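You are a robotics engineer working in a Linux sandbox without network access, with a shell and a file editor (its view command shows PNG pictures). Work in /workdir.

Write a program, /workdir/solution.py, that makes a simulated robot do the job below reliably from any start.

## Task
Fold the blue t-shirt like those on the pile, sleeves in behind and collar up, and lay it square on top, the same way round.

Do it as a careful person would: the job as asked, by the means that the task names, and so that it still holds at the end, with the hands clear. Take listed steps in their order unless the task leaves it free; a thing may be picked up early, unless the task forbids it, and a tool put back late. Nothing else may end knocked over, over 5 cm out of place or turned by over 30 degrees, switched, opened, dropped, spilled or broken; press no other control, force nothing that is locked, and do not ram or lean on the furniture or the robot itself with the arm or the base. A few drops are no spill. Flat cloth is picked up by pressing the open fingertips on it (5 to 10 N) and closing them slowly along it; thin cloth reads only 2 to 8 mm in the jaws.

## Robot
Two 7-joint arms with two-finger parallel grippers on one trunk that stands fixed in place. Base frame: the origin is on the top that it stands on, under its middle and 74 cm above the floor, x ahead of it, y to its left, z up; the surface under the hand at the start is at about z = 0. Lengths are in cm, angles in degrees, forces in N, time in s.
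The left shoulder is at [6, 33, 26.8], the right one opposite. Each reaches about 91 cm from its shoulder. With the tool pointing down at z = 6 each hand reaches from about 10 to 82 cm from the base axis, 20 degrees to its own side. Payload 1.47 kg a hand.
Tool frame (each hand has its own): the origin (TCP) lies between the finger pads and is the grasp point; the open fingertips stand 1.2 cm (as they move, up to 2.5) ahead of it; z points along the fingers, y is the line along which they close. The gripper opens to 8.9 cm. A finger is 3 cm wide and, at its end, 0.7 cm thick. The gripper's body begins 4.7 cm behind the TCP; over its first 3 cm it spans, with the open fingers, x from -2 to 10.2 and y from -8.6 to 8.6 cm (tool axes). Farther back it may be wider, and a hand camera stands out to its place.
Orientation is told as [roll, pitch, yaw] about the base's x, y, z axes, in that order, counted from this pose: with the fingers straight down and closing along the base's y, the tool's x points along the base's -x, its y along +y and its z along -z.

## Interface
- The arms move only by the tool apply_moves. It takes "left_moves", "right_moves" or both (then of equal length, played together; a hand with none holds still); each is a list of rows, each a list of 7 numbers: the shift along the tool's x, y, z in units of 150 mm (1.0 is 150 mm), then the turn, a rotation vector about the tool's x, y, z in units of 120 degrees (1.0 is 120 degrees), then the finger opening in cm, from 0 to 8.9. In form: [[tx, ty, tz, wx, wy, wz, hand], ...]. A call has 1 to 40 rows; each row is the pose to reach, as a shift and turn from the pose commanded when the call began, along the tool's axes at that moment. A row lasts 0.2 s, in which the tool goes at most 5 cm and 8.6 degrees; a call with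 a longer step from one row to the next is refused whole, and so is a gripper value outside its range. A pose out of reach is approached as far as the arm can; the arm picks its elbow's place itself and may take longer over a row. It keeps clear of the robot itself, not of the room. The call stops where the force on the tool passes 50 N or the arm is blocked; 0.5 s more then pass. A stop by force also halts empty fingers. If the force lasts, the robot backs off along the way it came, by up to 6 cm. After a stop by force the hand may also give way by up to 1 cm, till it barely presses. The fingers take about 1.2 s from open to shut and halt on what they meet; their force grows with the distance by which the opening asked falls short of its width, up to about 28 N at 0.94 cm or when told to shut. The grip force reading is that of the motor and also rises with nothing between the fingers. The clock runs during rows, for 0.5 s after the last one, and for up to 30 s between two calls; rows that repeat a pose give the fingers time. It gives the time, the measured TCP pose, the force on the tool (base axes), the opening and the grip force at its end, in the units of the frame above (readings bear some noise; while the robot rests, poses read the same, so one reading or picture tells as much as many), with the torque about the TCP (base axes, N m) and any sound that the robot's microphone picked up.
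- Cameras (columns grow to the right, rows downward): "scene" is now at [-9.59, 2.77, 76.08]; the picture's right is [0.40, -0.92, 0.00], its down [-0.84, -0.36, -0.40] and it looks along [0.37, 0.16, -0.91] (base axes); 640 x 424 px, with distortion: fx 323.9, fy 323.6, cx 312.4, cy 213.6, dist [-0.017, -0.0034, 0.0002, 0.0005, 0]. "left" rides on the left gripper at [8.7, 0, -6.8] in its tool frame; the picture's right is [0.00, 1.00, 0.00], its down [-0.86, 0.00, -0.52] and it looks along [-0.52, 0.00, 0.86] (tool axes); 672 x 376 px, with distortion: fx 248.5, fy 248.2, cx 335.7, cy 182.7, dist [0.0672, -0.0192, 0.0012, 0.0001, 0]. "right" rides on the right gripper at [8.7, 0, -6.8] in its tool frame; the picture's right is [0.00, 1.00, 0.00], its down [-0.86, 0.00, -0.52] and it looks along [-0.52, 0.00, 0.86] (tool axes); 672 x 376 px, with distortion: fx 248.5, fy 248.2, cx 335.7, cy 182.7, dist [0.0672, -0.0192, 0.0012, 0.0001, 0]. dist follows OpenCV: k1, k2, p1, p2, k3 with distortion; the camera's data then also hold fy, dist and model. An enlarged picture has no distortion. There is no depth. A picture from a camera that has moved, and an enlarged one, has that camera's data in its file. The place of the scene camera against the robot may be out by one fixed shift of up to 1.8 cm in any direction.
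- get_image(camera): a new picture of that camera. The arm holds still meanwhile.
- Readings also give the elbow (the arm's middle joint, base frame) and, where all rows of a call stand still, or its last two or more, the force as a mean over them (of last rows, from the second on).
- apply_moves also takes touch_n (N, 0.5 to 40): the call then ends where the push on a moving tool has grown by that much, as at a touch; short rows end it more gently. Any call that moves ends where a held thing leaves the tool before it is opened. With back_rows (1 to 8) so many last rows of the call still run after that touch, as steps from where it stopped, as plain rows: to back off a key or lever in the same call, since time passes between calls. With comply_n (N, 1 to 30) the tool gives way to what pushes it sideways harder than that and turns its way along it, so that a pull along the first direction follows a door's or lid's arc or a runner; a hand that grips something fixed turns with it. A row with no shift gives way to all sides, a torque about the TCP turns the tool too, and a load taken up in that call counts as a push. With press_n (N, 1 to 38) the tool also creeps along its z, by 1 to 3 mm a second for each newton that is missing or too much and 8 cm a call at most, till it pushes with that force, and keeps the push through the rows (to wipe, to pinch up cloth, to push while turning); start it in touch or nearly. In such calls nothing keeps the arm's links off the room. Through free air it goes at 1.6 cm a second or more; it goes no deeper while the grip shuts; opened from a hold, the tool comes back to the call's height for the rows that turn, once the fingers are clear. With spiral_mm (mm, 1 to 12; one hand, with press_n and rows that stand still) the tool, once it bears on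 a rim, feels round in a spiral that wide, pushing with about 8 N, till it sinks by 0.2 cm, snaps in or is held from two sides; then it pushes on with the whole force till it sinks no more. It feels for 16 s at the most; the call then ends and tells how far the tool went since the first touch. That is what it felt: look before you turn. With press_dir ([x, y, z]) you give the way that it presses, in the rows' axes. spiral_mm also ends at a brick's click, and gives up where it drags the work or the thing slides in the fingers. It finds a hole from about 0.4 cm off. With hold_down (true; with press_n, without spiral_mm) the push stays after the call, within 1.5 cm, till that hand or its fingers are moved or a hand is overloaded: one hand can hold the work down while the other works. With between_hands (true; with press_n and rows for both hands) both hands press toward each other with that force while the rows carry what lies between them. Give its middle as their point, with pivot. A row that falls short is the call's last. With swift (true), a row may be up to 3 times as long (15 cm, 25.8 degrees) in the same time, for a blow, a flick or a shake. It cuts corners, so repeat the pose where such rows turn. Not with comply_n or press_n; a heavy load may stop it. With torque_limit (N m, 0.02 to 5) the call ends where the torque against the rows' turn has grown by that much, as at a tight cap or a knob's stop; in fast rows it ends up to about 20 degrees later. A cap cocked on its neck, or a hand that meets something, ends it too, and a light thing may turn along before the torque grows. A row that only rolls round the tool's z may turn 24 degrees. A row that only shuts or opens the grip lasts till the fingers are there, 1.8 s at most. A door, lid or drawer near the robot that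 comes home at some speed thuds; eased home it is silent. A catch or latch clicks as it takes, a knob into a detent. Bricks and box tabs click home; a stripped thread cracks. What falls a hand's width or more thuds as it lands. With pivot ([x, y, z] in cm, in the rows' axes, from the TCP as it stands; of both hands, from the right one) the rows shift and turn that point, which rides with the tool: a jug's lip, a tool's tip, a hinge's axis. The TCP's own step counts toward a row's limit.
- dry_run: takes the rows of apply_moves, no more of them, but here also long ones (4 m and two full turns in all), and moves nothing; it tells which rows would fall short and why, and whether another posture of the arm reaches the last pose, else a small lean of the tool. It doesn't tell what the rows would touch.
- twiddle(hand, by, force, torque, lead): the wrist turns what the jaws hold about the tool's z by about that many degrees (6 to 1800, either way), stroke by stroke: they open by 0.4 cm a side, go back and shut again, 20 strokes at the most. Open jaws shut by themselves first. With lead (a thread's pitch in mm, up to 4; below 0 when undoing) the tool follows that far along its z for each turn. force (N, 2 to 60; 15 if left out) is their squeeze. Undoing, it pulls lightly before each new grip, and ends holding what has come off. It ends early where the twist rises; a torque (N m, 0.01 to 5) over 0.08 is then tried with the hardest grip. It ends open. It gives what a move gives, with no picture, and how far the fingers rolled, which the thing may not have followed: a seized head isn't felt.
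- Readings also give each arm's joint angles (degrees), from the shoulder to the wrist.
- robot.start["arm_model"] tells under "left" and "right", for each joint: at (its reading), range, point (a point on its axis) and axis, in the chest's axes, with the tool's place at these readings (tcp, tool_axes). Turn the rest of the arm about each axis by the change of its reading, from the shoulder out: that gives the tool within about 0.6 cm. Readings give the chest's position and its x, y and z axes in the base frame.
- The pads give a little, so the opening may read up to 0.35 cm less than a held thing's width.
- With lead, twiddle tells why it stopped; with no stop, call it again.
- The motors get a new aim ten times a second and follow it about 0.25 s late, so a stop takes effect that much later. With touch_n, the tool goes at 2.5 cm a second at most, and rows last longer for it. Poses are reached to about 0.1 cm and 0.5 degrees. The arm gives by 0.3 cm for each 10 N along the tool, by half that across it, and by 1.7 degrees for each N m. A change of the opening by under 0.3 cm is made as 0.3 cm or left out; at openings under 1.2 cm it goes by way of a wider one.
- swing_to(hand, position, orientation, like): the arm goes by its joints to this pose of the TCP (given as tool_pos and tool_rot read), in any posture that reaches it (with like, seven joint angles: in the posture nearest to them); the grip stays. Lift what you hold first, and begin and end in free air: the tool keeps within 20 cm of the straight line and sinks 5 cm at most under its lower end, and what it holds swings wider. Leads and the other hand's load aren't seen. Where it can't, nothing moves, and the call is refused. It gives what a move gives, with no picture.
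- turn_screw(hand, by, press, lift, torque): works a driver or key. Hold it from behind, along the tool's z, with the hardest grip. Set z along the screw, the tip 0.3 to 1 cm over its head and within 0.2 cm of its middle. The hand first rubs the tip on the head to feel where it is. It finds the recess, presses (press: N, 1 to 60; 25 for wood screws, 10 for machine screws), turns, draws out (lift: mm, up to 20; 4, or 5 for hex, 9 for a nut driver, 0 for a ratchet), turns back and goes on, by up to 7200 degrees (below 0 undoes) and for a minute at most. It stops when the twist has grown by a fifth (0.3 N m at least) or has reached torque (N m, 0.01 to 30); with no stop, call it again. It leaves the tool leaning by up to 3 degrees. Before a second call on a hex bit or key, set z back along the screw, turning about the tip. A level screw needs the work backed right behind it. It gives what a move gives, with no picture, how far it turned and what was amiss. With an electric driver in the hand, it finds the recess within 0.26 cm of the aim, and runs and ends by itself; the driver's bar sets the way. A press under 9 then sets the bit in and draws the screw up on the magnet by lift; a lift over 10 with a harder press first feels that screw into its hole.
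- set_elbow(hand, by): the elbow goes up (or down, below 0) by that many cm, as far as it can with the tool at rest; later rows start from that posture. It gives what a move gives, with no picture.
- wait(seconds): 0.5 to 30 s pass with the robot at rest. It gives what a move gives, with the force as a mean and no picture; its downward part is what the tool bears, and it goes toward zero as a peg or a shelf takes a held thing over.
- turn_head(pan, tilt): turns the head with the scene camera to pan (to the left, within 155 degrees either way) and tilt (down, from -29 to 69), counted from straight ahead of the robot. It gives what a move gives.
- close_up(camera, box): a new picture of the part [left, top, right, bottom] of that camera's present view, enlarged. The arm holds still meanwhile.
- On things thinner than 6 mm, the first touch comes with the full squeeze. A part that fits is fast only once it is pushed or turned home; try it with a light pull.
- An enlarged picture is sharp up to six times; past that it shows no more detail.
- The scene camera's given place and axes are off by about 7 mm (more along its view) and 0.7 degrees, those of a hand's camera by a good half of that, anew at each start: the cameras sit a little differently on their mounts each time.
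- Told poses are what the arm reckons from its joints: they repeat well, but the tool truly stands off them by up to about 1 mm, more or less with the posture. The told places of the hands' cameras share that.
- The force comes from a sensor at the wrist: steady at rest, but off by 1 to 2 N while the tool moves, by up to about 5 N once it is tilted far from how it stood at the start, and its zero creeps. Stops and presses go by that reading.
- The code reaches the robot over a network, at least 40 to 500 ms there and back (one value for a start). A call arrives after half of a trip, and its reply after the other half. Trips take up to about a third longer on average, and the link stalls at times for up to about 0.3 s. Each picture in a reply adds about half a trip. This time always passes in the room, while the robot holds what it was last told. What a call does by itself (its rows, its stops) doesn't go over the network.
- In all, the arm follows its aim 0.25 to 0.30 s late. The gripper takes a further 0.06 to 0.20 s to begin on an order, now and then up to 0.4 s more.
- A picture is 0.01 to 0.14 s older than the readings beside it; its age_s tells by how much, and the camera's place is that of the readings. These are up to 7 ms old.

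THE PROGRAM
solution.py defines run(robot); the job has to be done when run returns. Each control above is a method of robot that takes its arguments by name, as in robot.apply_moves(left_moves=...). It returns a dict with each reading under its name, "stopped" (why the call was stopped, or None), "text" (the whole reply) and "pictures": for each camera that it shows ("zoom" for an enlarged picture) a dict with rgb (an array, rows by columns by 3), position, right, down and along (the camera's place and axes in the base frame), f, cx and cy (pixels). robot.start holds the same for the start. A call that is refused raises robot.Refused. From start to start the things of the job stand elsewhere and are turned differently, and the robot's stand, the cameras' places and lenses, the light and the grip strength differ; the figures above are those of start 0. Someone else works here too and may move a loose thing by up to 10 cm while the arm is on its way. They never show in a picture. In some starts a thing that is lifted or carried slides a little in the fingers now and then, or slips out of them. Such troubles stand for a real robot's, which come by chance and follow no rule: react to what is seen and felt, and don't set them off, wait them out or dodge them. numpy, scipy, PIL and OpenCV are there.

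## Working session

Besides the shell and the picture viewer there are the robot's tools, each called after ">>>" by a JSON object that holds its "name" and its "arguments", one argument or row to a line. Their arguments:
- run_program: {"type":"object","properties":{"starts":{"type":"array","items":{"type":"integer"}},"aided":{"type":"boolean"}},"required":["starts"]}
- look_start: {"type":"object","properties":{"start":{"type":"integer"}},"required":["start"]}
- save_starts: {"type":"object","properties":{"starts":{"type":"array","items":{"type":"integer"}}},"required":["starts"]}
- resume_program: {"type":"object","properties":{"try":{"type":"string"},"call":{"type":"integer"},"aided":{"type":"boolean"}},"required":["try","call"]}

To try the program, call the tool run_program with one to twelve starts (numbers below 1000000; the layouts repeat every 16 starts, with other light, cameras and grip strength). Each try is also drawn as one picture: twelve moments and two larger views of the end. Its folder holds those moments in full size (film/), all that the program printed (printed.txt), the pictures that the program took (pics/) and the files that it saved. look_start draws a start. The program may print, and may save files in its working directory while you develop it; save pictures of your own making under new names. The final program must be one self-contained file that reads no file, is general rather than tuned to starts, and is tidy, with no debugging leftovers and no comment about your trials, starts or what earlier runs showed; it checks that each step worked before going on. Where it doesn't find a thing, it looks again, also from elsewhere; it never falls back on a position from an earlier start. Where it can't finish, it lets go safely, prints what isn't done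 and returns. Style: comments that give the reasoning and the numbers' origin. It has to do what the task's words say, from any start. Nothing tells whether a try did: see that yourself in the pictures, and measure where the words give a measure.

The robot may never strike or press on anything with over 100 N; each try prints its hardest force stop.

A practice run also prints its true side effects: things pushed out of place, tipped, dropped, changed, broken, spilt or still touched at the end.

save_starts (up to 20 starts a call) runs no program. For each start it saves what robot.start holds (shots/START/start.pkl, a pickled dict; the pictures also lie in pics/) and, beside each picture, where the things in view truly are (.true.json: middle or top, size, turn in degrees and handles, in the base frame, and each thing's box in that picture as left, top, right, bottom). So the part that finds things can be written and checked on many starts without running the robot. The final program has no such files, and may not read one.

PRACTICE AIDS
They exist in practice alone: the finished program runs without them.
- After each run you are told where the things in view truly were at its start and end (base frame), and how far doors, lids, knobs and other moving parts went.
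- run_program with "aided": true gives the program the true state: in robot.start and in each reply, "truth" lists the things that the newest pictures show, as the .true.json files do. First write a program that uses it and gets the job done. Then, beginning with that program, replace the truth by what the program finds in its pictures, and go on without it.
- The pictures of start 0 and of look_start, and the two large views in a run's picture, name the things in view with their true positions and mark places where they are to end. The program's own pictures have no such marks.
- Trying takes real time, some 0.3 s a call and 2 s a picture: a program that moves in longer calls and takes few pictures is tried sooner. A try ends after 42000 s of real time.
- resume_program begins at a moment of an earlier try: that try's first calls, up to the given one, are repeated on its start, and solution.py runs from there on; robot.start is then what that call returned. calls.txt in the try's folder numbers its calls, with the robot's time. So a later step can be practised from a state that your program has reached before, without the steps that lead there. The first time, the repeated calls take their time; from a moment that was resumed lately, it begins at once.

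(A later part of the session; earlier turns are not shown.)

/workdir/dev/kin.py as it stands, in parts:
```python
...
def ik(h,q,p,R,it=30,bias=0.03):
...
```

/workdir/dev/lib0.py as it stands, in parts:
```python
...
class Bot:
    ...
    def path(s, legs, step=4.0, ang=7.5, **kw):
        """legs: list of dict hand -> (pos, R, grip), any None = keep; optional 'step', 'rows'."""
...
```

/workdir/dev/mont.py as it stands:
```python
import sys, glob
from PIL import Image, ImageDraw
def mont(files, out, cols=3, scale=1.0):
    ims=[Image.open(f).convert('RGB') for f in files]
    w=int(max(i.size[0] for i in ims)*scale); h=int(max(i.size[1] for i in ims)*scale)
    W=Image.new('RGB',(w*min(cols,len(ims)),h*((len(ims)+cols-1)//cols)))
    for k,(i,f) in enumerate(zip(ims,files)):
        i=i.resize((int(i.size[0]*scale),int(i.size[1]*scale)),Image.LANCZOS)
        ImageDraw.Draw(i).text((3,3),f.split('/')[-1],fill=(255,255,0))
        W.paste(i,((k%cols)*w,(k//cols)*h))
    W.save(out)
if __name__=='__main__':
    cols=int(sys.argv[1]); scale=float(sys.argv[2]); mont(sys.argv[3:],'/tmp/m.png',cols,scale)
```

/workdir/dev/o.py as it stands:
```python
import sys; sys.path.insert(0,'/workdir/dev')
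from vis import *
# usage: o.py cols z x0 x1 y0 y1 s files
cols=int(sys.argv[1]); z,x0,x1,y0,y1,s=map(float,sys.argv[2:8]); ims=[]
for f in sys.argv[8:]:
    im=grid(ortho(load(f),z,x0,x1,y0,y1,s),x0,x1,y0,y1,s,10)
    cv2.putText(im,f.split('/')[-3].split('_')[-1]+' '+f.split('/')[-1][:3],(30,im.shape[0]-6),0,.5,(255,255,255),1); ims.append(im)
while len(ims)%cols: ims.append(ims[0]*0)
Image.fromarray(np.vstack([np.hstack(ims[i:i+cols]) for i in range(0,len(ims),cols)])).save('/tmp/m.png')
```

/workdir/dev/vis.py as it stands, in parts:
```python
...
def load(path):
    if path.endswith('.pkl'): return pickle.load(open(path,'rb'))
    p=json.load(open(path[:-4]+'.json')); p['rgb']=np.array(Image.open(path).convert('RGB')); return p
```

```bash
cd /workdir; ls runs/009_start0/pics; cut -c1-260 runs/009_start0/log.txt; rm -f /tmp/m.png; python3 dev/mont.py 3 0.8 $(for s in 0 1 2 3 5 8; do ls runs/009_start$s/pics/*zoom.png | tail -1; done)
```

```text
000_left.json
000_left.png
000_right.json
000_right.png
000_scene.json
000_scene.png
006_left.json
006_left.png
007_right.json
007_right.png
017_left.json
017_left.png
018_right.json
018_right.png
029_left.json
029_left.png
030_right.json
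030_right.png
031_zoom.json
031_zoom.png
039_scene.json
039_scene.png
041_scene.json
041_scene.png
043_scene.json
043_scene.png
049_left.json
049_left.png
050_right.json
050_right.png
051_zoom.json
051_zoom.png
pinch t=20/163 [50, 31, 3] F[-2.7, -1.0, 7.8] w0.68 ex19 | [39, -11, 3] F[-1.4, -0.2, 9.0] w0.47 ex15 [[40.7, -8.6, 1.4], [48.3, 27.1, 1.7], [21.7, 43.6, 0.3], [18.9, 3.0, 0.9]] [11.4, 14.0, 0.6] 4.4
laid t=28/285 [51, 22, 5] F[-0.6, -0.9, 2.2] w0.65 ex19 | [51, -22, 5] F[0.2, 0.5, 1.7] w0.47 ex19 [[46.3, -19.7, 0.8], [47.3, 20.3, 0.7], [41.3, 27.5, 1.1], [42.6, -24.3, 0.2]] [31.6, -0.2, 0.2] 6.1
collar [30.1 -0.1  0.7] 0.22 t=32/325 [42, 27, 36] F[-0.7, 0.1, 0.3] w8.83 ex0 | [42, -27, 36] F[0.0, 0.0, -0.1] w8.87 ex-0 [[46.4, -19.6, 1.0], [47.5, 20.1, 1.0], [41.4, 27.6, 1.2], [42.8, -24.4, 0.2]] [31.6, -0.1, 0.2] 6.2
pinch t=38/385 [36, 21, 3] F[-1.1, -0.4, 7.0] w0.19 ex10 | [36, -21, 3] F[-1.0, -0.3, 7.0] w0.25 ex10 [[45.1, -19.7, 1.0], [46.6, 19.8, 1.1], [39.7, 27.5, 1.4], [42.2, -25.1, 0.1]] [30.9, 0.2, 0.2] 6.2
hung t=43/448 [47, 16, 66] F[-0.8, -0.4, -0.6] w0.19 ex-3 | [47, -26, 66] F[0.4, -0.1, 0.2] w0.25 ex-4 [[55.0, -26.6, 3.1], [55.8, 10.8, 3.0], [49.4, 19.3, 48.6], [45.8, -26.1, 51.4]] [44.0, -5.3, 59.8] 65.3
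laid t=48/505 [22, 16, 3] F[-0.8, 0.2, 0.0] w0.19 ex3 | [22, -26, 4] F[0.3, 0.5, 0.0] w0.25 ex4 [[51.6, -28.4, 0.9], [51.8, 10.4, 0.8], [35.2, 18.5, 0.1], [28.4, -27.2, 2.4]] [17.0, -5.5, 0.5] 6.7
collar [14.4 -5.5 -0.5] 0.18 t=53/534 [42, 27, 36] F[-0.9, 0.4, -0.1] w8.87 ex0 | [42, -27, 36] F[0.2, 0.0, 0.2] w8.87 ex0 [[51.6, -28.4, 0.9], [51.8, 10.4, 0.8], [35.2, 18.5, 0.1], [28.6, -27.2, 2.4]] [15.7, -5.6, 0.2] 6.7
grips [20.6  9.3] [46.   9.3] t=53/534 [42, 27, 36] F[-0.9, 0.4, -0.1] w8.87 ex0 | [42, -27, 36] F[0.2, 0.0, 0.2] w8.87 ex0 [[51.6, -28.4, 0.9], [51.8, 10.4, 0.8], [35.2, 18.5, 0.1], [28.6, -27.2, 2.4]] [15.7, -5.6, 0.2] 6.7
pinch t=64/654 [21, 9, 3] F[-1.4, 0.0, 8.6] w0.43 ex5 | [46, 9, 3] F[-0.6, -1.6, 7.1] w0.81 ex25 [[51.9, -27.9, 0.9], [51.8, 10.7, 0.4], [34.9, 19.3, 0.1], [28.7, -26.2, 2.4]] [15.2, -3.2, 0.2] 6.7
hung t=69/737 [43, 27, 54] F[-1.1, -0.8, -1.0] w0.43 ex9 | [43, -27, 54] F[0.1, 1.0, -0.6] w0.71 ex9 [[44.5, -31.5, 12.2], [44.3, -32.7, 51.0], [45.9, 16.5, 33.4], [43.8, 18.9, 2.3]] [44.2, 31.4, 37.8] 55.4
taut 55.9 t=71/758 [43, 28, 54] F[-0.7, -3.0, -0.7] w0.43 ex9 | [43, -28, 54] F[0.1, 2.6, -0.5] w0.71 ex9 [[43.7, -31.5, 12.4], [44.2, -33.7, 51.1], [45.3, 15.8, 34.6], [42.9, 18.5, 2.6]] [43.8, 31.8, 37.8] 55.4
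turn t=74/795 [23, 28, 31] F[-1.0, -2.7, -0.7] w0.43 ex-1 | [23, -28, 31] F[0.2, 2.9, -0.8] w0.71 ex-5 [[33.3, -32.4, 0.2], [23.3, -33.6, 29.0], [24.4, 16.7, 11.6], [41.3, 17.4, 0.2]] [23.5, 31.8, 15.8] 32.5
laid t=77/840 [52, 27, 3] F[-1.4, -1.1, -0.1] w0.43 ex28 | [52, -28, 3] F[-0.7, 0.8, 1.2] w0.71 ex29 [[34.0, -32.7, 0.2], [51.2, -33.0, 0.3], [38.3, 16.3, 1.8], [41.3, 17.3, 0.1]] [37.3, 31.8, 0.2] 5.0
end t=85/869 [42, 27, 36] F[-0.6, -0.2, -0.7] w8.87 ex2 | [42, -27, 36] F[-0.2, -0.2, 0.0] w8.87 ex-0 [[34.1, -32.7, 0.2], [52.1, -33.1, 1.4], [38.1, 16.2, 1.7], [41.3, 17.3, 0.1]] [37.3, 31.7, 0.2] 3.7
```

View /tmp/m.png

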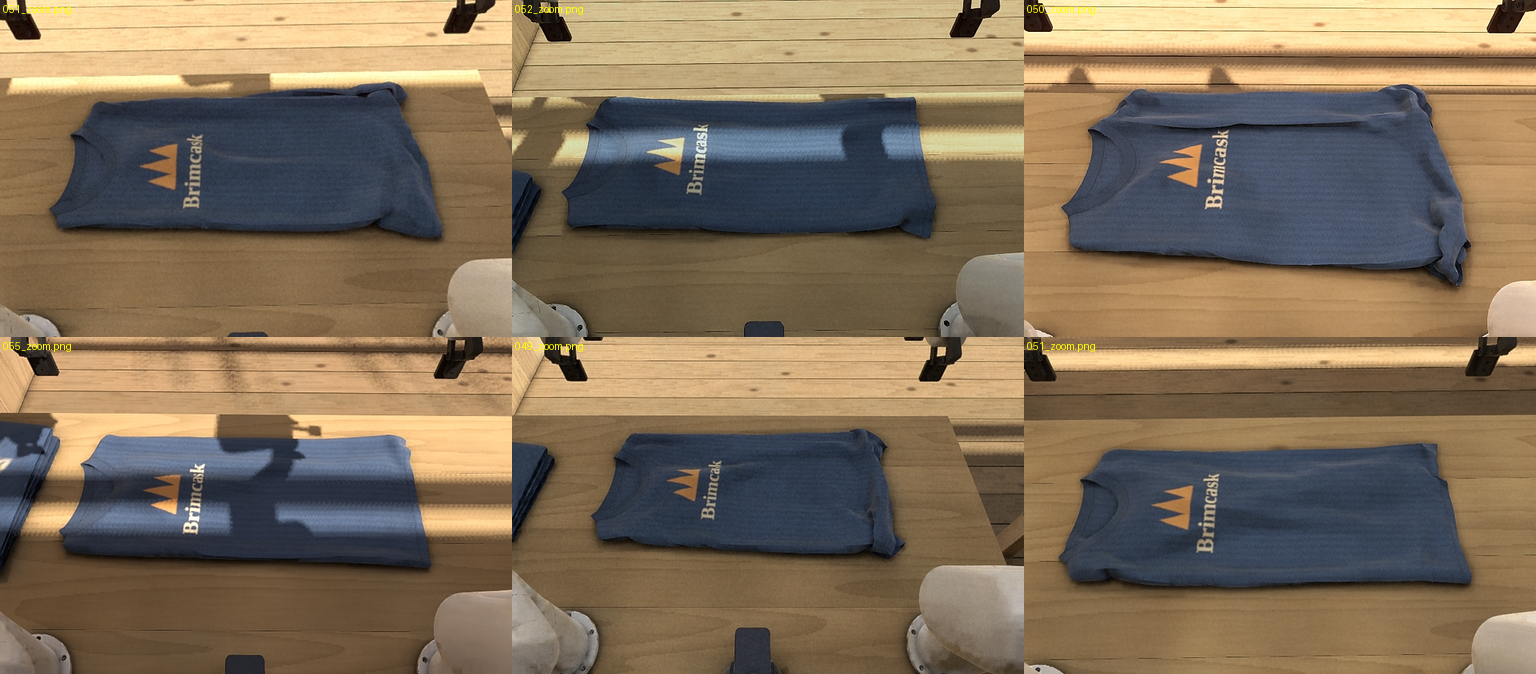

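```bash
cd /workdir; rm -f /tmp/m.png; python3 dev/mont.py 3 0.8 $(for s in 0 1 2 3 5 8; do ls runs/009_start$s/pics/*zoom.png | head -1; done); cp /tmp/m.png /tmp/m1.png; rm /tmp/m.png; python3 dev/mont.py 3 0.8 $(for s in 0 3 8; do ls runs/009_start$s/pics/*scene.png | tail -3; done); for s in 1 2 3 5 8; do echo $s; tail -7 runs/009_start$s/log.txt | cut -c1-250; done
```

```text
1
grips [20.6  9.3] [46.   9.3] t=55/547 [42, 27, 36] F[-0.2, 0.0, -0.1] w8.88 ex0 | [42, -27, 36] F[0.2, -0.2, -0.2] w8.88 ex0 [[49.6, -28.7, 0.3], [49.5, 17.6, 0.4], [33.5, 22.5, 0.8], [26.0, -32.0, 0.1]] [19.9, -3.2, 0.2] 5.1
pinch t=68/669 [21, 9, 3] F[1.2, -0.2, 5.6] w0.43 ex5 | [46, 10, 3] F[-1.0, -2.0, 11.6] w0.60 ex25 [[50.4, -27.0, 0.2], [49.2, 15.4, 0.7], [29.7, 25.2, 0.1], [26.2, -31.2, 0.1]] [20.0, -0.7, 0.2] 5.2
hung t=73/756 [43, 27, 54] F[-0.1, 0.1, -0.3] w0.43 ex9 | [43, -27, 53] F[0.1, 0.4, -0.4] w0.43 ex8 [[42.0, -31.6, 14.4], [43.4, -29.1, 44.5], [48.4, 21.9, 31.8], [41.4, 22.8, 3.9]] [44.0, 31.8, 40.6] 53.8
taut 59.8 t=75/788 [43, 30, 54] F[0.4, -2.3, -0.9] w0.43 ex9 | [43, -30, 54] F[0.1, 1.9, -0.9] w0.43 ex8 [[39.4, -30.6, 15.3], [44.0, -31.8, 44.9], [46.1, 21.4, 33.2], [40.1, 21.6, 4.9]] [43.3, 34.2, 40.4] 54.0
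turn t=78/826 [23, 30, 31] F[-0.1, -2.0, -1.4] w0.43 ex-2 | [24, -29, 31] F[0.0, 1.8, 0.1] w0.43 ex-5 [[29.4, -30.9, 0.2], [23.1, -31.7, 22.3], [24.3, 22.0, 10.3], [39.1, 21.2, 0.1]] [22.7, 34.4, 18.3] 31.4
laid t=82/871 [52, 30, 3] F[0.4, -1.6, 0.3] w0.43 ex29 | [52, -29, 3] F[0.1, 0.9, 0.6] w0.43 ex29 [[30.1, -31.1, 0.2], [45.2, -31.8, 0.1], [35.6, 22.1, 0.6], [39.1, 21.2, 0.1]] [39.7, 34.7, 0.2] 3.6
end t=89/900 [42, 27, 36] F[0.3, 0.4, 0.1] w8.88 ex2 | [42, -27, 36] F[0.1, 0.0, -0.2] w8.88 ex0 [[30.1, -31.1, 0.2], [45.0, -31.5, 0.1], [35.5, 22.0, 0.7], [39.1, 21.2, 0.1]] [39.6, 34.6, 0.2] 3.6
2
grips [20.6  9.3] [46.   9.3] t=54/491 [42, 27, 36] F[0.1, 0.3, 0.0] w8.88 ex0 | [42, -27, 36] F[-0.9, 0.1, 0.0] w8.88 ex0 [[51.2, -28.8, 0.3], [49.6, 17.2, 0.2], [32.9, 26.4, 1.7], [27.9, -30.9, 0.1]] [15.9, -3.4, 0.2] 5.2
pinch t=66/579 [21, 9, 3] F[1.0, -0.9, 5.6] w0.36 ex3 | [46, 9, 3] F[0.1, 0.1, 6.9] w0.52 ex25 [[51.2, -29.0, 0.2], [50.1, 16.6, 0.8], [31.7, 26.1, 1.8], [27.8, -30.4, 0.1]] [15.7, -2.4, 0.2] 5.5
hung t=72/659 [43, 27, 54] F[-0.1, -7.3, -0.9] w0.36 ex8 | [43, -27, 54] F[-0.2, 8.1, -1.1] w0.48 ex8 [[35.2, -30.0, 15.8], [48.7, -27.2, 45.7], [48.5, 17.0, 34.1], [37.8, 18.4, 5.9]] [41.8, 30.3, 41.2] 53.8
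taut 53.3 t=73/677 [43, 27, 54] F[0.0, -7.4, -0.9] w0.36 ex8 | [43, -27, 54] F[-0.5, 7.5, -0.2] w0.48 ex8 [[35.5, -29.7, 15.8], [48.5, -27.3, 45.7], [48.5, 16.9, 34.2], [37.9, 18.6, 5.9]] [42.0, 30.4, 41.2] 53.9
turn t=76/715 [24, 26, 31] F[0.2, -8.9, 0.0] w0.36 ex-3 | [24, -26, 31] F[-0.4, 8.8, -0.7] w0.52 ex-4 [[20.0, -30.0, 1.5], [25.6, -28.3, 21.1], [27.6, 16.3, 10.9], [35.8, 17.4, 0.1]] [21.6, 30.7, 20.2] 32.0
laid t=79/760 [52, 27, 3] F[-1.5, -6.7, 5.1] w0.36 ex29 | [51, -26, 4] F[-3.0, 6.8, 8.9] w0.48 ex29 [[21.5, -29.1, 1.1], [51.1, -27.4, 0.1], [39.4, 17.3, 0.1], [36.4, 17.3, 0.2]] [38.4, 31.0, 0.2] 4.8
end t=86/805 [42, 27, 36] F[0.1, -0.1, -0.3] w8.88 ex1 | [42, -27, 36] F[-0.2, 0.3, -0.1] w8.88 ex0 [[21.5, -29.1, 1.1], [51.7, -27.8, 0.1], [39.8, 17.2, 0.1], [36.6, 17.1, 0.1]] [38.6, 30.8, 0.2] 4.7
3
grips [20.6  9.3] [46.   9.3] t=69/665 [42, 27, 36] F[-0.2, 0.2, -0.1] w8.89 ex0 | [42, -27, 36] F[-0.1, 0.1, -0.1] w8.89 ex0 [[49.1, -29.6, 0.2], [53.0, 14.7, 0.2], [36.2, 20.7, 0.6], [29.3, -32.0, 0.1]] [17.4, -5.3, 0.2] 5.5
pinch t=84/778 [21, 9, 3] F[-0.2, -1.0, 4.0] w0.46 ex5 | [46, 10, 3] F[-0.3, -0.6, 7.7] w0.57 ex25 [[50.0, -28.6, 0.2], [52.9, 13.3, 0.2], [35.0, 21.8, 0.7], [29.6, -31.0, 0.1]] [17.2, -2.8, 0.3] 5.6
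hung t=90/850 [43, 27, 54] F[0.0, -0.2, -0.7] w0.42 ex9 | [43, -27, 54] F[-0.1, 0.4, -0.9] w0.34 ex8 [[40.8, -32.2, 12.2], [45.5, -33.6, 46.8], [46.3, 19.8, 32.2], [40.1, 20.7, 3.4]] [45.0, 30.1, 39.3] 53.6
taut 58.0 t=93/879 [43, 29, 54] F[-0.1, -2.0, -0.8] w0.42 ex9 | [43, -29, 54] F[-0.1, 2.1, -0.7] w0.34 ex8 [[40.8, -31.5, 12.8], [45.0, -35.4, 46.5], [46.0, 17.9, 33.9], [39.9, 19.9, 4.1]] [44.1, 31.8, 39.1] 53.8
turn t=97/919 [24, 29, 31] F[0.3, -2.1, -0.1] w0.42 ex-2 | [24, -29, 31] F[0.1, 2.1, -1.0] w0.34 ex-5 [[34.1, -32.7, 0.2], [24.6, -34.8, 24.2], [25.6, 18.6, 10.8], [39.4, 19.7, 0.4]] [23.6, 32.5, 16.7] 31.1
laid t=101/968 [51, 29, 3] F[0.4, -1.5, 1.5] w0.42 ex29 | [52, -29, 3] F[-0.4, 1.4, 0.0] w0.34 ex29 [[34.8, -32.7, 0.2], [49.3, -34.2, 0.2], [36.1, 18.6, 1.1], [39.4, 19.7, 0.1]] [38.2, 32.4, 0.2] 3.2
end t=109/995 [42, 27, 36] F[-0.5, 0.1, 0.1] w8.89 ex1 | [42, -27, 36] F[-0.2, 0.1, -0.3] w8.89 ex0 [[34.9, -32.7, 0.2], [49.3, -34.2, 0.2], [36.0, 18.5, 1.0], [39.4, 19.7, 0.1]] [38.2, 32.4, 0.2] 3.1
5
grips [20.6  9.3] [46.   9.3] t=50/498 [42, 27, 36] F[0.4, 0.1, 0.3] w8.84 ex1 | [42, -27, 36] F[0.1, 0.0, -0.2] w8.88 ex0 [[50.8, -28.9, 0.6], [51.6, 15.2, 0.2], [28.3, 22.7, 0.1], [25.3, -32.4, 0.1]] [18.6, -4.0, 0.2] 5.2
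pinch t=62/576 [21, 9, 3] F[-0.1, -1.0, 7.9] w0.44 ex5 | [46, 10, 3] F[-0.9, -0.6, 8.7] w0.36 ex25 [[50.1, -29.2, 1.0], [51.2, 14.4, 0.2], [27.9, 22.7, 0.1], [24.3, -31.1, 0.1]] [17.5, -1.6, 0.2] 5.4
hung t=67/664 [43, 27, 54] F[0.2, -5.2, -0.5] w0.44 ex9 | [43, -27, 54] F[-0.2, 5.4, -0.9] w0.36 ex8 [[35.1, -29.4, 14.4], [46.0, -29.1, 43.3], [46.2, 17.3, 33.8], [40.1, 18.1, 3.9]] [44.3, 30.5, 39.3] 53.1
taut 54.0 t=68/683 [43, 27, 54] F[0.1, -5.6, -0.4] w0.40 ex9 | [43, -27, 54] F[0.0, 6.0, -0.9] w0.36 ex8 [[35.4, -29.7, 14.5], [45.9, -29.5, 43.4], [45.9, 17.6, 33.6], [39.1, 18.1, 4.3]] [44.0, 30.7, 39.3] 53.2
turn t=71/721 [24, 27, 31] F[0.5, -7.0, 0.1] w0.40 ex-1 | [24, -27, 31] F[0.1, 6.8, -1.2] w0.36 ex-4 [[23.9, -30.3, 0.2], [22.8, -31.3, 21.1], [23.1, 17.7, 10.8], [37.9, 17.6, 0.1]] [22.8, 31.3, 17.4] 31.1
laid t=75/769 [51, 27, 3] F[-0.9, -4.9, 3.9] w0.44 ex28 | [52, -27, 3] F[-1.8, 5.2, 7.2] w0.36 ex29 [[24.5, -30.0, 0.2], [47.8, -29.8, 0.2], [37.1, 18.2, 1.8], [38.0, 17.5, 0.2]] [38.6, 32.1, 0.2] 4.9
end t=83/818 [42, 27, 36] F[0.5, 0.4, -0.2] w8.88 ex2 | [42, -27, 36] F[-0.3, 0.1, 0.0] w8.88 ex-0 [[24.5, -30.0, 0.2], [48.5, -30.1, 0.2], [37.2, 18.0, 1.7], [38.2, 17.3, 0.1]] [39.1, 31.9, 0.2] 4.9
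8
grips [20.6  9.3] [46.   9.3] t=53/543 [42, 27, 36] F[-0.3, -0.3, -0.2] w8.88 ex0 | [42, -27, 36] F[0.1, 0.0, 0.4] w8.88 ex0 [[51.4, -26.6, 0.2], [49.1, 17.0, 0.2], [29.0, 20.5, 1.2], [31.1, -33.9, 0.1]] [20.2, -3.0, 0.2] 4.7
pinch t=65/672 [21, 9, 3] F[1.4, -0.6, 7.0] w0.41 ex5 | [46, 10, 3] F[0.5, 0.8, 6.8] w0.37 ex24 [[51.3, -26.4, 0.2], [48.9, 15.8, 0.2], [28.7, 20.3, 1.0], [30.8, -33.5, 0.2]] [20.2, -1.7, 0.2] 4.7
hung t=71/749 [43, 27, 54] F[-0.1, -0.8, -1.0] w0.33 ex9 | [43, -27, 54] F[0.3, 0.3, -0.7] w0.37 ex9 [[41.3, -32.2, 13.1], [42.8, -31.1, 44.2], [46.6, 19.4, 30.8], [38.9, 19.1, 3.2]] [43.2, 31.5, 38.4] 52.5
taut 57.3 t=73/768 [43, 29, 54] F[-0.2, -2.0, -0.9] w0.33 ex9 | [43, -29, 54] F[0.4, 1.9, -0.5] w0.37 ex8 [[40.5, -31.6, 13.6], [42.9, -32.3, 43.6], [45.9, 18.6, 32.1], [38.4, 17.9, 4.0]] [43.3, 32.3, 38.1] 52.6
turn t=75/797 [24, 28, 31] F[-0.2, -2.1, -0.5] w0.33 ex-2 | [24, -28, 31] F[1.0, 0.8, -0.4] w0.37 ex-5 [[33.6, -32.3, 0.2], [22.6, -32.7, 21.4], [24.9, 18.7, 9.6], [38.8, 18.7, 0.1]] [21.7, 32.5, 15.9] 30.4
laid t=80/840 [51, 28, 3] F[-0.4, -1.1, 0.4] w0.33 ex28 | [51, -28, 3] F[0.3, -0.4, 1.0] w0.37 ex29 [[34.2, -32.2, 0.2], [44.5, -32.8, 0.2], [31.5, 18.8, 1.7], [39.0, 18.5, 0.2]] [37.3, 33.2, 0.2] 3.4
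end t=87/860 [42, 27, 36] F[0.0, -0.3, -0.2] w8.88 ex2 | [42, -27, 36] F[-0.1, -0.1, 0.1] w8.88 ex0 [[34.2, -32.2, 0.2], [44.7, -32.7, 0.3], [31.5, 18.7, 1.7], [39.0, 18.4, 0.2]] [37.2, 33.2, 0.2] 3.6
```

View /tmp/m1.png

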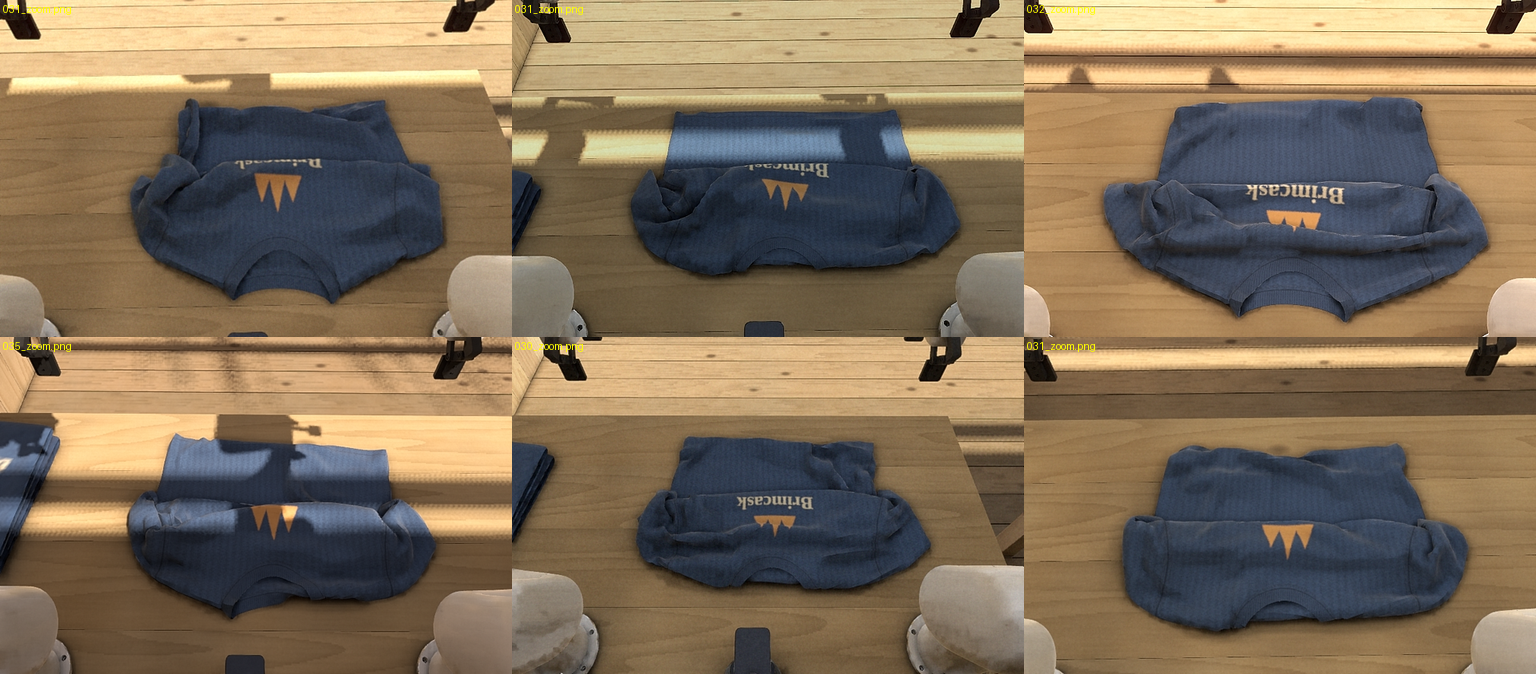

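View /tmp/m.png

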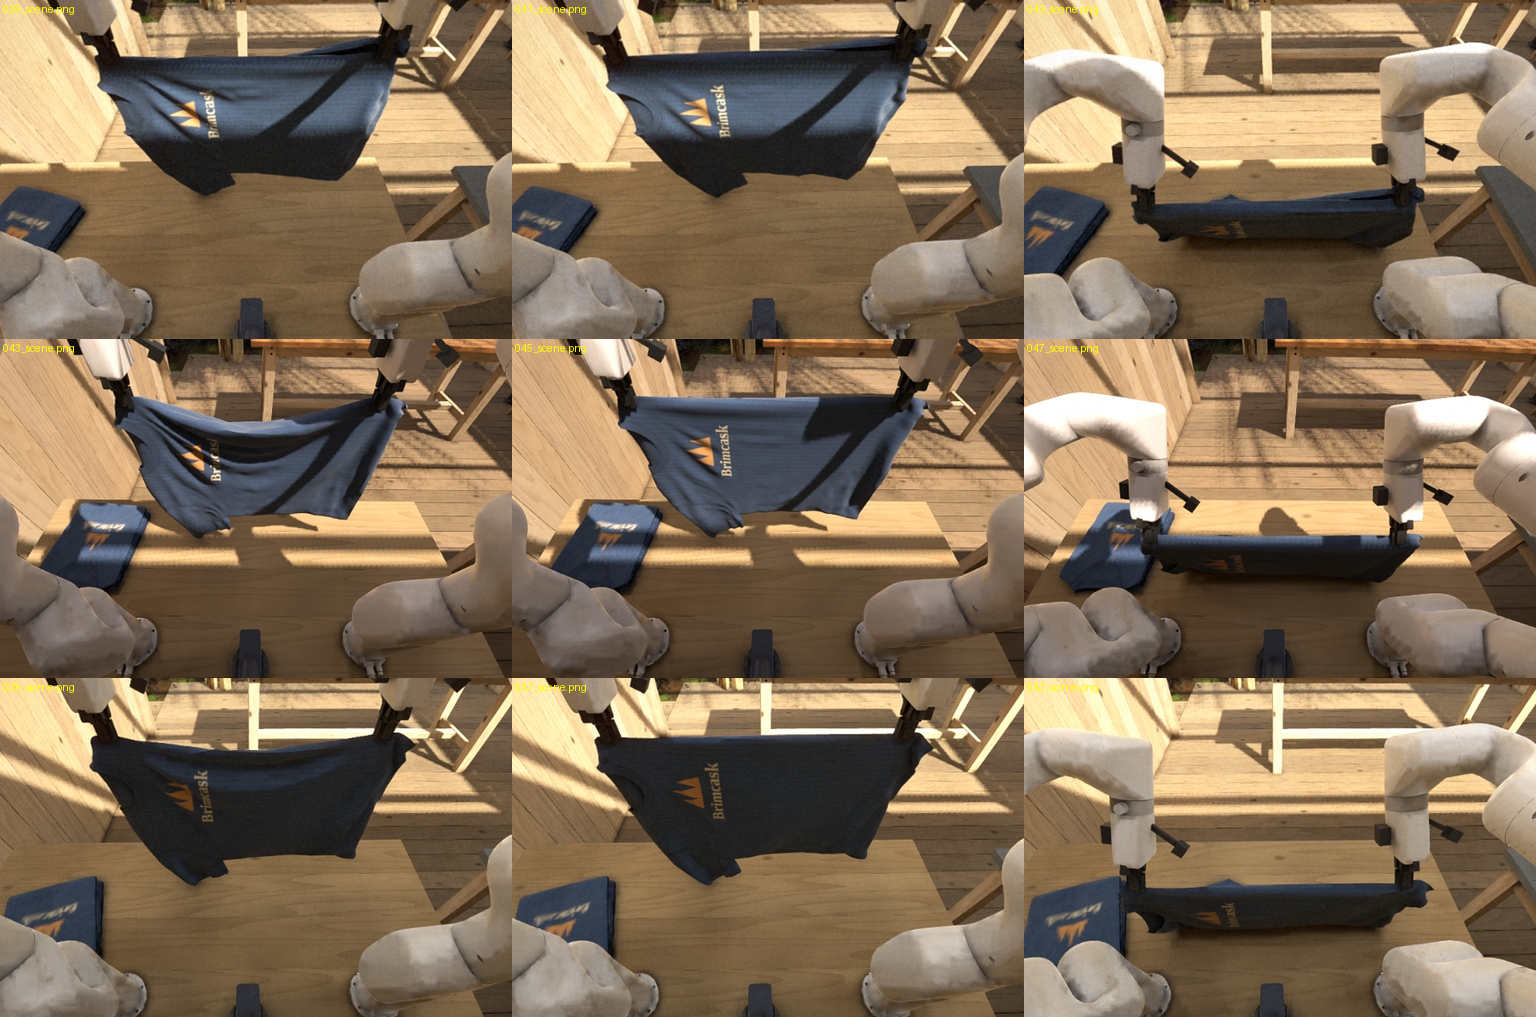

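```bash
cd /workdir; cat dev/kin.py; python3 - <<'E'
import json,glob
for s in range(16):
    seen={}
    for f in glob.glob(f'shots/{s}/pics/*.true.json'):
        for t in json.load(open(f)):
            if 'folded' in t['name']: seen[tuple(t['middle'])]=t
    print(s,[(k,v.get('turn') or v.get('turned')) for k,v in sorted(seen.items(), key=lambda kv:-kv[0][2])])
print(v if 0 else list(seen.values())[:1])
E
```

```text
import numpy as np, pickle
from scipy.spatial.transform import Rotation as Rot
AM = pickle.load(open('/workdir/shots/0/start.pkl','rb'))['arm_model']
CH = np.array([0,0,26.8])
def fk(h,q):
    m=AM[h]; R=np.eye(3); t=np.zeros(3); P=[]; A=[]
    for i in range(7):
        p=np.array(m['point'][i]); a=np.array(m['axis'][i]); a=a/np.linalg.norm(a)
        P.append(R@p+t+CH); A.append(R@a)
        Ri=Rot.from_rotvec(a*np.radians(q[i]-m['at'][i])).as_matrix()
        t=R@(p-Ri@p)+t; R=R@Ri
    return R@np.array(m['tcp'])+t+CH, R@np.array(m['tool_axes']).T, np.array(P), np.array(A)
def ik(h,q,p,R,it=30,bias=0.03):
    q=np.array(q,float); lim=np.array(AM[h]['range'])
    for k in range(it):
        pc,Rc,P,A=fk(h,q)
        e=np.r_[p-pc,30*Rot.from_matrix(R@Rc.T).as_rotvec()]
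        if np.linalg.norm(e)<0.02 and k>0: break
        J=np.vstack([np.cross(A,pc-P).T,30*A.T])
        Ji=J.T@np.linalg.inv(J@J.T+1.0*np.eye(6))
        n=np.zeros(7); n[2]=-np.radians(q[2])*bias*(k<3)
        d=Ji@e+(np.eye(7)-Ji@J)@n
        d*=min(1,0.2/max(1e-9,np.abs(d).max()))
        q=np.clip(q+np.degrees(d),lim[:,0]+.5,lim[:,1]-.5)
    pc,Rc,P,A=fk(h,q)
    return q,np.linalg.norm(p-pc),np.degrees(np.linalg.norm(Rot.from_matrix(R@Rc.T).as_rotvec())),P
R0=np.diag([-1.,1.,-1.])
class Mock:
    """kinematics-only stand-in that reports reach, joint and wall margins"""
    class Refused(Exception): pass
    mock=1
    def __init__(s,start=3,truth=None,verbose=True):
        s.start=pickle.load(open(f'/workdir/shots/{start}/start.pkl','rb'))
        s.q={h:np.array(s.start[h+'_joint angles']) for h in('left','right')}
        s.w={'left':8.9,'right':8.9}; s.t=0; s.truth=truth; s.start['truth']=truth; s.n=0; s.verbose=verbose; s.worst=[]
    def rep(s):
        r={'stopped':None,'text':'','time':s.t,'pictures':s.start['pictures'],'truth':s.truth}
        for h in s.q:
            p,R,P,A=fk(h,s.q[h]); r[h+'_tool_pos']=p.round(2).tolist(); r[h+'_tool_rot']=Rot.from_matrix(R@R0.T).as_euler('xyz',degrees=True).round(2).tolist()
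            r[h+'_wrist_force']=[0,0,0]; r[h+'_width']=max(s.w[h],0.3); r[h+'_grip_force']=0; r[h+'_joint angles']=s.q[h].round(1).tolist(); r[h+'_elbow']=P[3].round(1).tolist()
        return r
    def apply_moves(s,left_moves=None,right_moves=None,**kw):
        s.n+=1; mv={h:m for h,m in(('left',left_moves),('right',right_moves)) if m}
        base={h:fk(h,s.q[h])[:2] for h in mv}; n=len(next(iter(mv.values()))); s.t+=0.2*n+.5
        st={h:dict(err=0,ang=0,ex=99,ey=-99,j4=0,j4m=999,j6=-99,j7=0,j5=0) for h in mv}; gap=999; prev={h:np.zeros(6) for h in mv}
        k=3 if kw.get('swift') else 1
        for i in range(n):
            for h in mv:
                r=np.array(mv[h][i]); p0,R=base[h]
                assert np.linalg.norm(r[:3]-prev[h][:3])*15<=5.0*k, 'step'
                assert np.degrees((Rot.from_rotvec(np.radians(r[3:6]*120))*Rot.from_rotvec(np.radians(prev[h][3:6]*120)).inv()).magnitude())<=(24 if np.abs(r[3:5]-prev[h][3:5]).max()<1e-3 else 8.6*k), 'turn'
                prev[h]=r[:6]
                s.q[h],e,a,P=ik(h,s.q[h],p0+R@r[:3]*15,R@Rot.from_rotvec(np.radians(r[3:6]*120)).as_matrix()); s.w[h]=r[6]
                d=st[h]; q=s.q[h]
                d['err']=max(d['err'],e); d['ang']=max(d['ang'],a); d['ex']=min(d['ex'],P[3][0]); d['ey']=max(d['ey'],P[3][1],P[4][1]); d['j4']=max(d['j4'],q[3]); d['j4m']=min(d['j4m'],q[3]); d['j6']=max(d['j6'],q[5]); d['j7']=max(d['j7'],abs(q[6])); d['j5']=max(d['j5'],abs(q[4]))
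            pts=[]
            for h in s.q:
                p,R,P,A=fk(h,s.q[h]); ch=[P[0]-[0,0,22],P[0],P[3],P[4],P[6],p-6*R[:,2]]
                pts.append(np.vstack([np.linspace(a,b,6) for a,b in zip(ch,ch[1:])]))
            gap=min(gap,np.linalg.norm(pts[0][:,None]-pts[1][None],axis=2).min())
        for h,d in st.items():
            bad=[k for k,c in(('REACH',d['err']>.3 or d['ang']>1),('WALL',d['ex']<-7),('J4',d['j4']>174),('J6',d['j6']>170),('J7',d['j7']>168),('J5',d['j5']>165),('GAP',gap<15)) if c]
            if bad: s.worst.append((s.n,h,bad))
            if bad or s.verbose: print('   mock call',s.n,h,' '.join(f'{k}={v:.0f}' for k,v in d.items()),'gap=%.0f'%gap,fk(h,s.q[h])[0].round(0),*bad)
        return s.rep()
    def swing_to(s,hand,position,orientation,like=None):
        s.n+=1; R=Rot.from_euler('xyz',orientation,degrees=True).as_matrix()@R0
        s.q[hand],e,a,P=ik(hand,like if like is not None else s.q[hand],np.array(position,float),R,100); s.t+=4
        return s.rep()
    def turn_head(s,**k): s.n+=1; s.t+=1; return s.rep()
    def get_image(s,**k): s.n+=1; s.t+=.7; return s.rep()
    def wait(s,**k): s.n+=1; return s.rep()
    def close_up(s,**k): s.n+=1; r=s.rep(); r['pictures']={'zoom':s.start['pictures']['scene']}; return r
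if __name__=='__main__':
    import sys, json
    st=int(sys.argv[1]); ns={}
    exec(open('/workdir/solution.py').read(),ns)
    ns['log']=lambda *a,**k:None
    m=Mock(st,json.load(open(f'/workdir/shots/{st}/pics/000_scene.true.json'))['things'],verbose=len(sys.argv)>2)
    ns['run'](m); print('sim time',m.t)Traceback (most recent call last):
  File "<stdin>", line 6, in <module>
TypeError: string indices must be integers, not 'str'
```

```bash
cd /workdir && python3 - <<'E'
import json,glob,sys
for s in range(16):
    seen={}
    for f in glob.glob(f'shots/{s}/pics/*.true.json'):
        for t in json.load(open(f))['things']:
            if 'folded' in t['name']: seen[tuple(t['middle'])]=t
    print(s,[(k,v.get('turn') or v.get('turned') or v.get('turn_deg')) for k,v in sorted(seen.items(), key=lambda kv:-kv[0][2])])
    if seen: last=list(seen.values())[0]
print(last)
sys.path.insert(0,'dev')
import kin, numpy as np
ns={}; exec(open('dev/core.py').read(),ns)
for z in (7,15,27,42):
  row=[]
  for lean in (0,20,40,50,60,70,80,90):
    q=np.array([62,40,0,90,0,60,0.]); best=0
    for r in np.arange(60,96,0.5):
        d=ns['unit'](62)
        q,e,a,P=kin.ik('right',q,np.r_[np.array([6,-33])+r*d,z],ns['attitude'](270,d*lean),60)
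        if e<0.2 and a<.5: best=r; qb=q
    row.append(best)
  print(z,row,qb.round())
E
```

```text
0 []
1 []Traceback (most recent call last):
  File "<stdin>", line 6, in <module>
KeyError: 'middle'
```

```bash
cd /workdir && python3 - <<'E'
import json,glob,sys
for s in range(16):
    seen={}
    for f in glob.glob(f'shots/{s}/pics/*.true.json'):
        for t in json.load(open(f))['things']:
            if 'folded' in t['name']: seen[str({k:v for k,v in t.items() if k not in('box','name')})]=t
    print(s,list(seen))
sys.path.insert(0,'dev')
import kin, numpy as np
ns={}; exec(open('dev/core.py').read(),ns)
for z in (7,15,27,42):
  row=[]
  for lean in (0,20,40,50,60,70,80,90):
    q=np.array([62,40,0,90,0,60,0.]); best=0
    for r in np.arange(60,96,0.5):
        d=ns['unit'](62)
        q,e,a,P=kin.ik('right',q,np.r_[np.array([6,-33])+r*d,z],ns['attitude'](270,d*lean),60)
        if e<0.2 and a<.5: best=float(r); qb=q
    row.append(best)
  print(z,row,qb.round())
E
```

```text
0 []
1 []
2 ["{'centre': [23.0, 59.2, 2.9], 'size': [28.6, 37.2, 2.0], 'yaw': 85.0, 'tilt': 0, 'foot_top_z': [2.0, 3.9]}"]
3 []
4 ["{'centre': [31.3, 64.1, 2.9], 'size': [28.6, 37.2, 2.0], 'yaw': 95.0, 'tilt': 0, 'foot_top_z': [2.0, 3.9]}", "{'centre': [29.8, 63.0, 0.9], 'size': [28.6, 37.2, 2.0], 'yaw': 93.0, 'tilt': 0, 'foot_top_z': [-0.4, 2.2]}"]
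5 ["{'centre': [31.6, 62.3, 2.9], 'size': [28.6, 37.2, 2.0], 'yaw': 85.0, 'tilt': 0, 'foot_top_z': [2.0, 3.9]}", "{'centre': [29.9, 62.6, 0.9], 'size': [28.6, 37.2, 2.0], 'yaw': 82.0, 'tilt': 0, 'foot_top_z': [-0.4, 2.2]}"]
6 []
7 ["{'centre': [29.6, 58.9, 2.9], 'size': [28.6, 37.2, 2.0], 'yaw': 74.0, 'tilt': 0, 'foot_top_z': [2.0, 3.9]}", "{'centre': [28.1, 58.2, 0.9], 'size': [28.6, 37.2, 2.0], 'yaw': 72.0, 'tilt': 0, 'foot_top_z': [-0.4, 2.2]}"]
8 ["{'centre': [22.3, 58.4, 2.9], 'size': [28.6, 37.2, 2.0], 'yaw': 108.0, 'tilt': 0, 'foot_top_z': [2.0, 3.9]}"]
9 []
10 []
11 []
12 ["{'centre': [32.7, 61.2, 2.9], 'size': [28.6, 37.2, 2.0], 'yaw': 100.0, 'tilt': 0, 'foot_top_z': [2.0, 3.9]}", "{'centre': [31.3, 59.7, 0.9], 'size': [28.6, 37.2, 2.0], 'yaw': 97.0, 'tilt': 0, 'foot_top_z': [-0.4, 2.2]}"]
13 []
14 []
15 ["{'centre': [36.6, 67.6, 2.9], 'size': [28.6, 37.2, 2.0], 'yaw': 80.0, 'tilt': 0, 'foot_top_z': [2.0, 3.9]}", "{'centre': [35.1, 67.5, 0.9], 'size': [28.6, 37.2, 2.0], 'yaw': 78.0, 'tilt': 0, 'foot_top_z': [-0.4, 2.2]}"]
7 [72.5, 80.5, 86.5, 88.0, 88.5, 88.0, 87.0, 84.0] [ 71. 111. -78.  27.  47. -31.  10.]
15 [71.5, 80.0, 86.5, 88.5, 89.5, 90.0, 88.5, 89.0] [  60.  107. -166.   25.   33.  -11.  106.]
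27 [67.5, 77.0, 85.0, 88.0, 90.0, 90.5, 90.5, 89.0] [ 65.  83. -21.  31.  -0. -23.  -7.]
42 [0, 70.0, 79.5, 83.5, 86.5, 88.5, 89.0, 89.0] [ 59.  74.   4.  21. -25.  -5.  -6.]
```

```bash
cd /workdir
cat runs/009_start3/calls.txt | tail -12 | cut -c1-200; tail -4 runs/009_start8/calls.txt | cut -c1-200; tail -4 runs/009_start1/calls.txt | cut -c1-200; rm -f /tmp/m.png; python3 dev/o.py 3 1.0 10 62 -45 45 5 $(for s in 3 8 1; do ls runs/009_start$s/pics/*left.png | tail -1; done) $(for s in 3 8 1; do ls runs/009_start$s/pics/*right.png | tail -1; done)
```

```text
28 90.0 s apply_moves
29 90.5 s get_image
30 93.0 s apply_moves
31 93.5 s get_image
32 96.8 s apply_moves
33 97.3 s get_image
34 101.3 s apply_moves
35 103.4 s apply_moves
36 109.3 s apply_moves
37 109.7 s get_image
38 110.6 s get_image
39 111.5 s close_up
36 86.7 s apply_moves
37 86.7 s get_image
38 86.8 s get_image
39 87.0 s close_up
36 89.2 s apply_moves
37 89.3 s get_image
38 89.5 s get_image
39 89.9 s close_up
```

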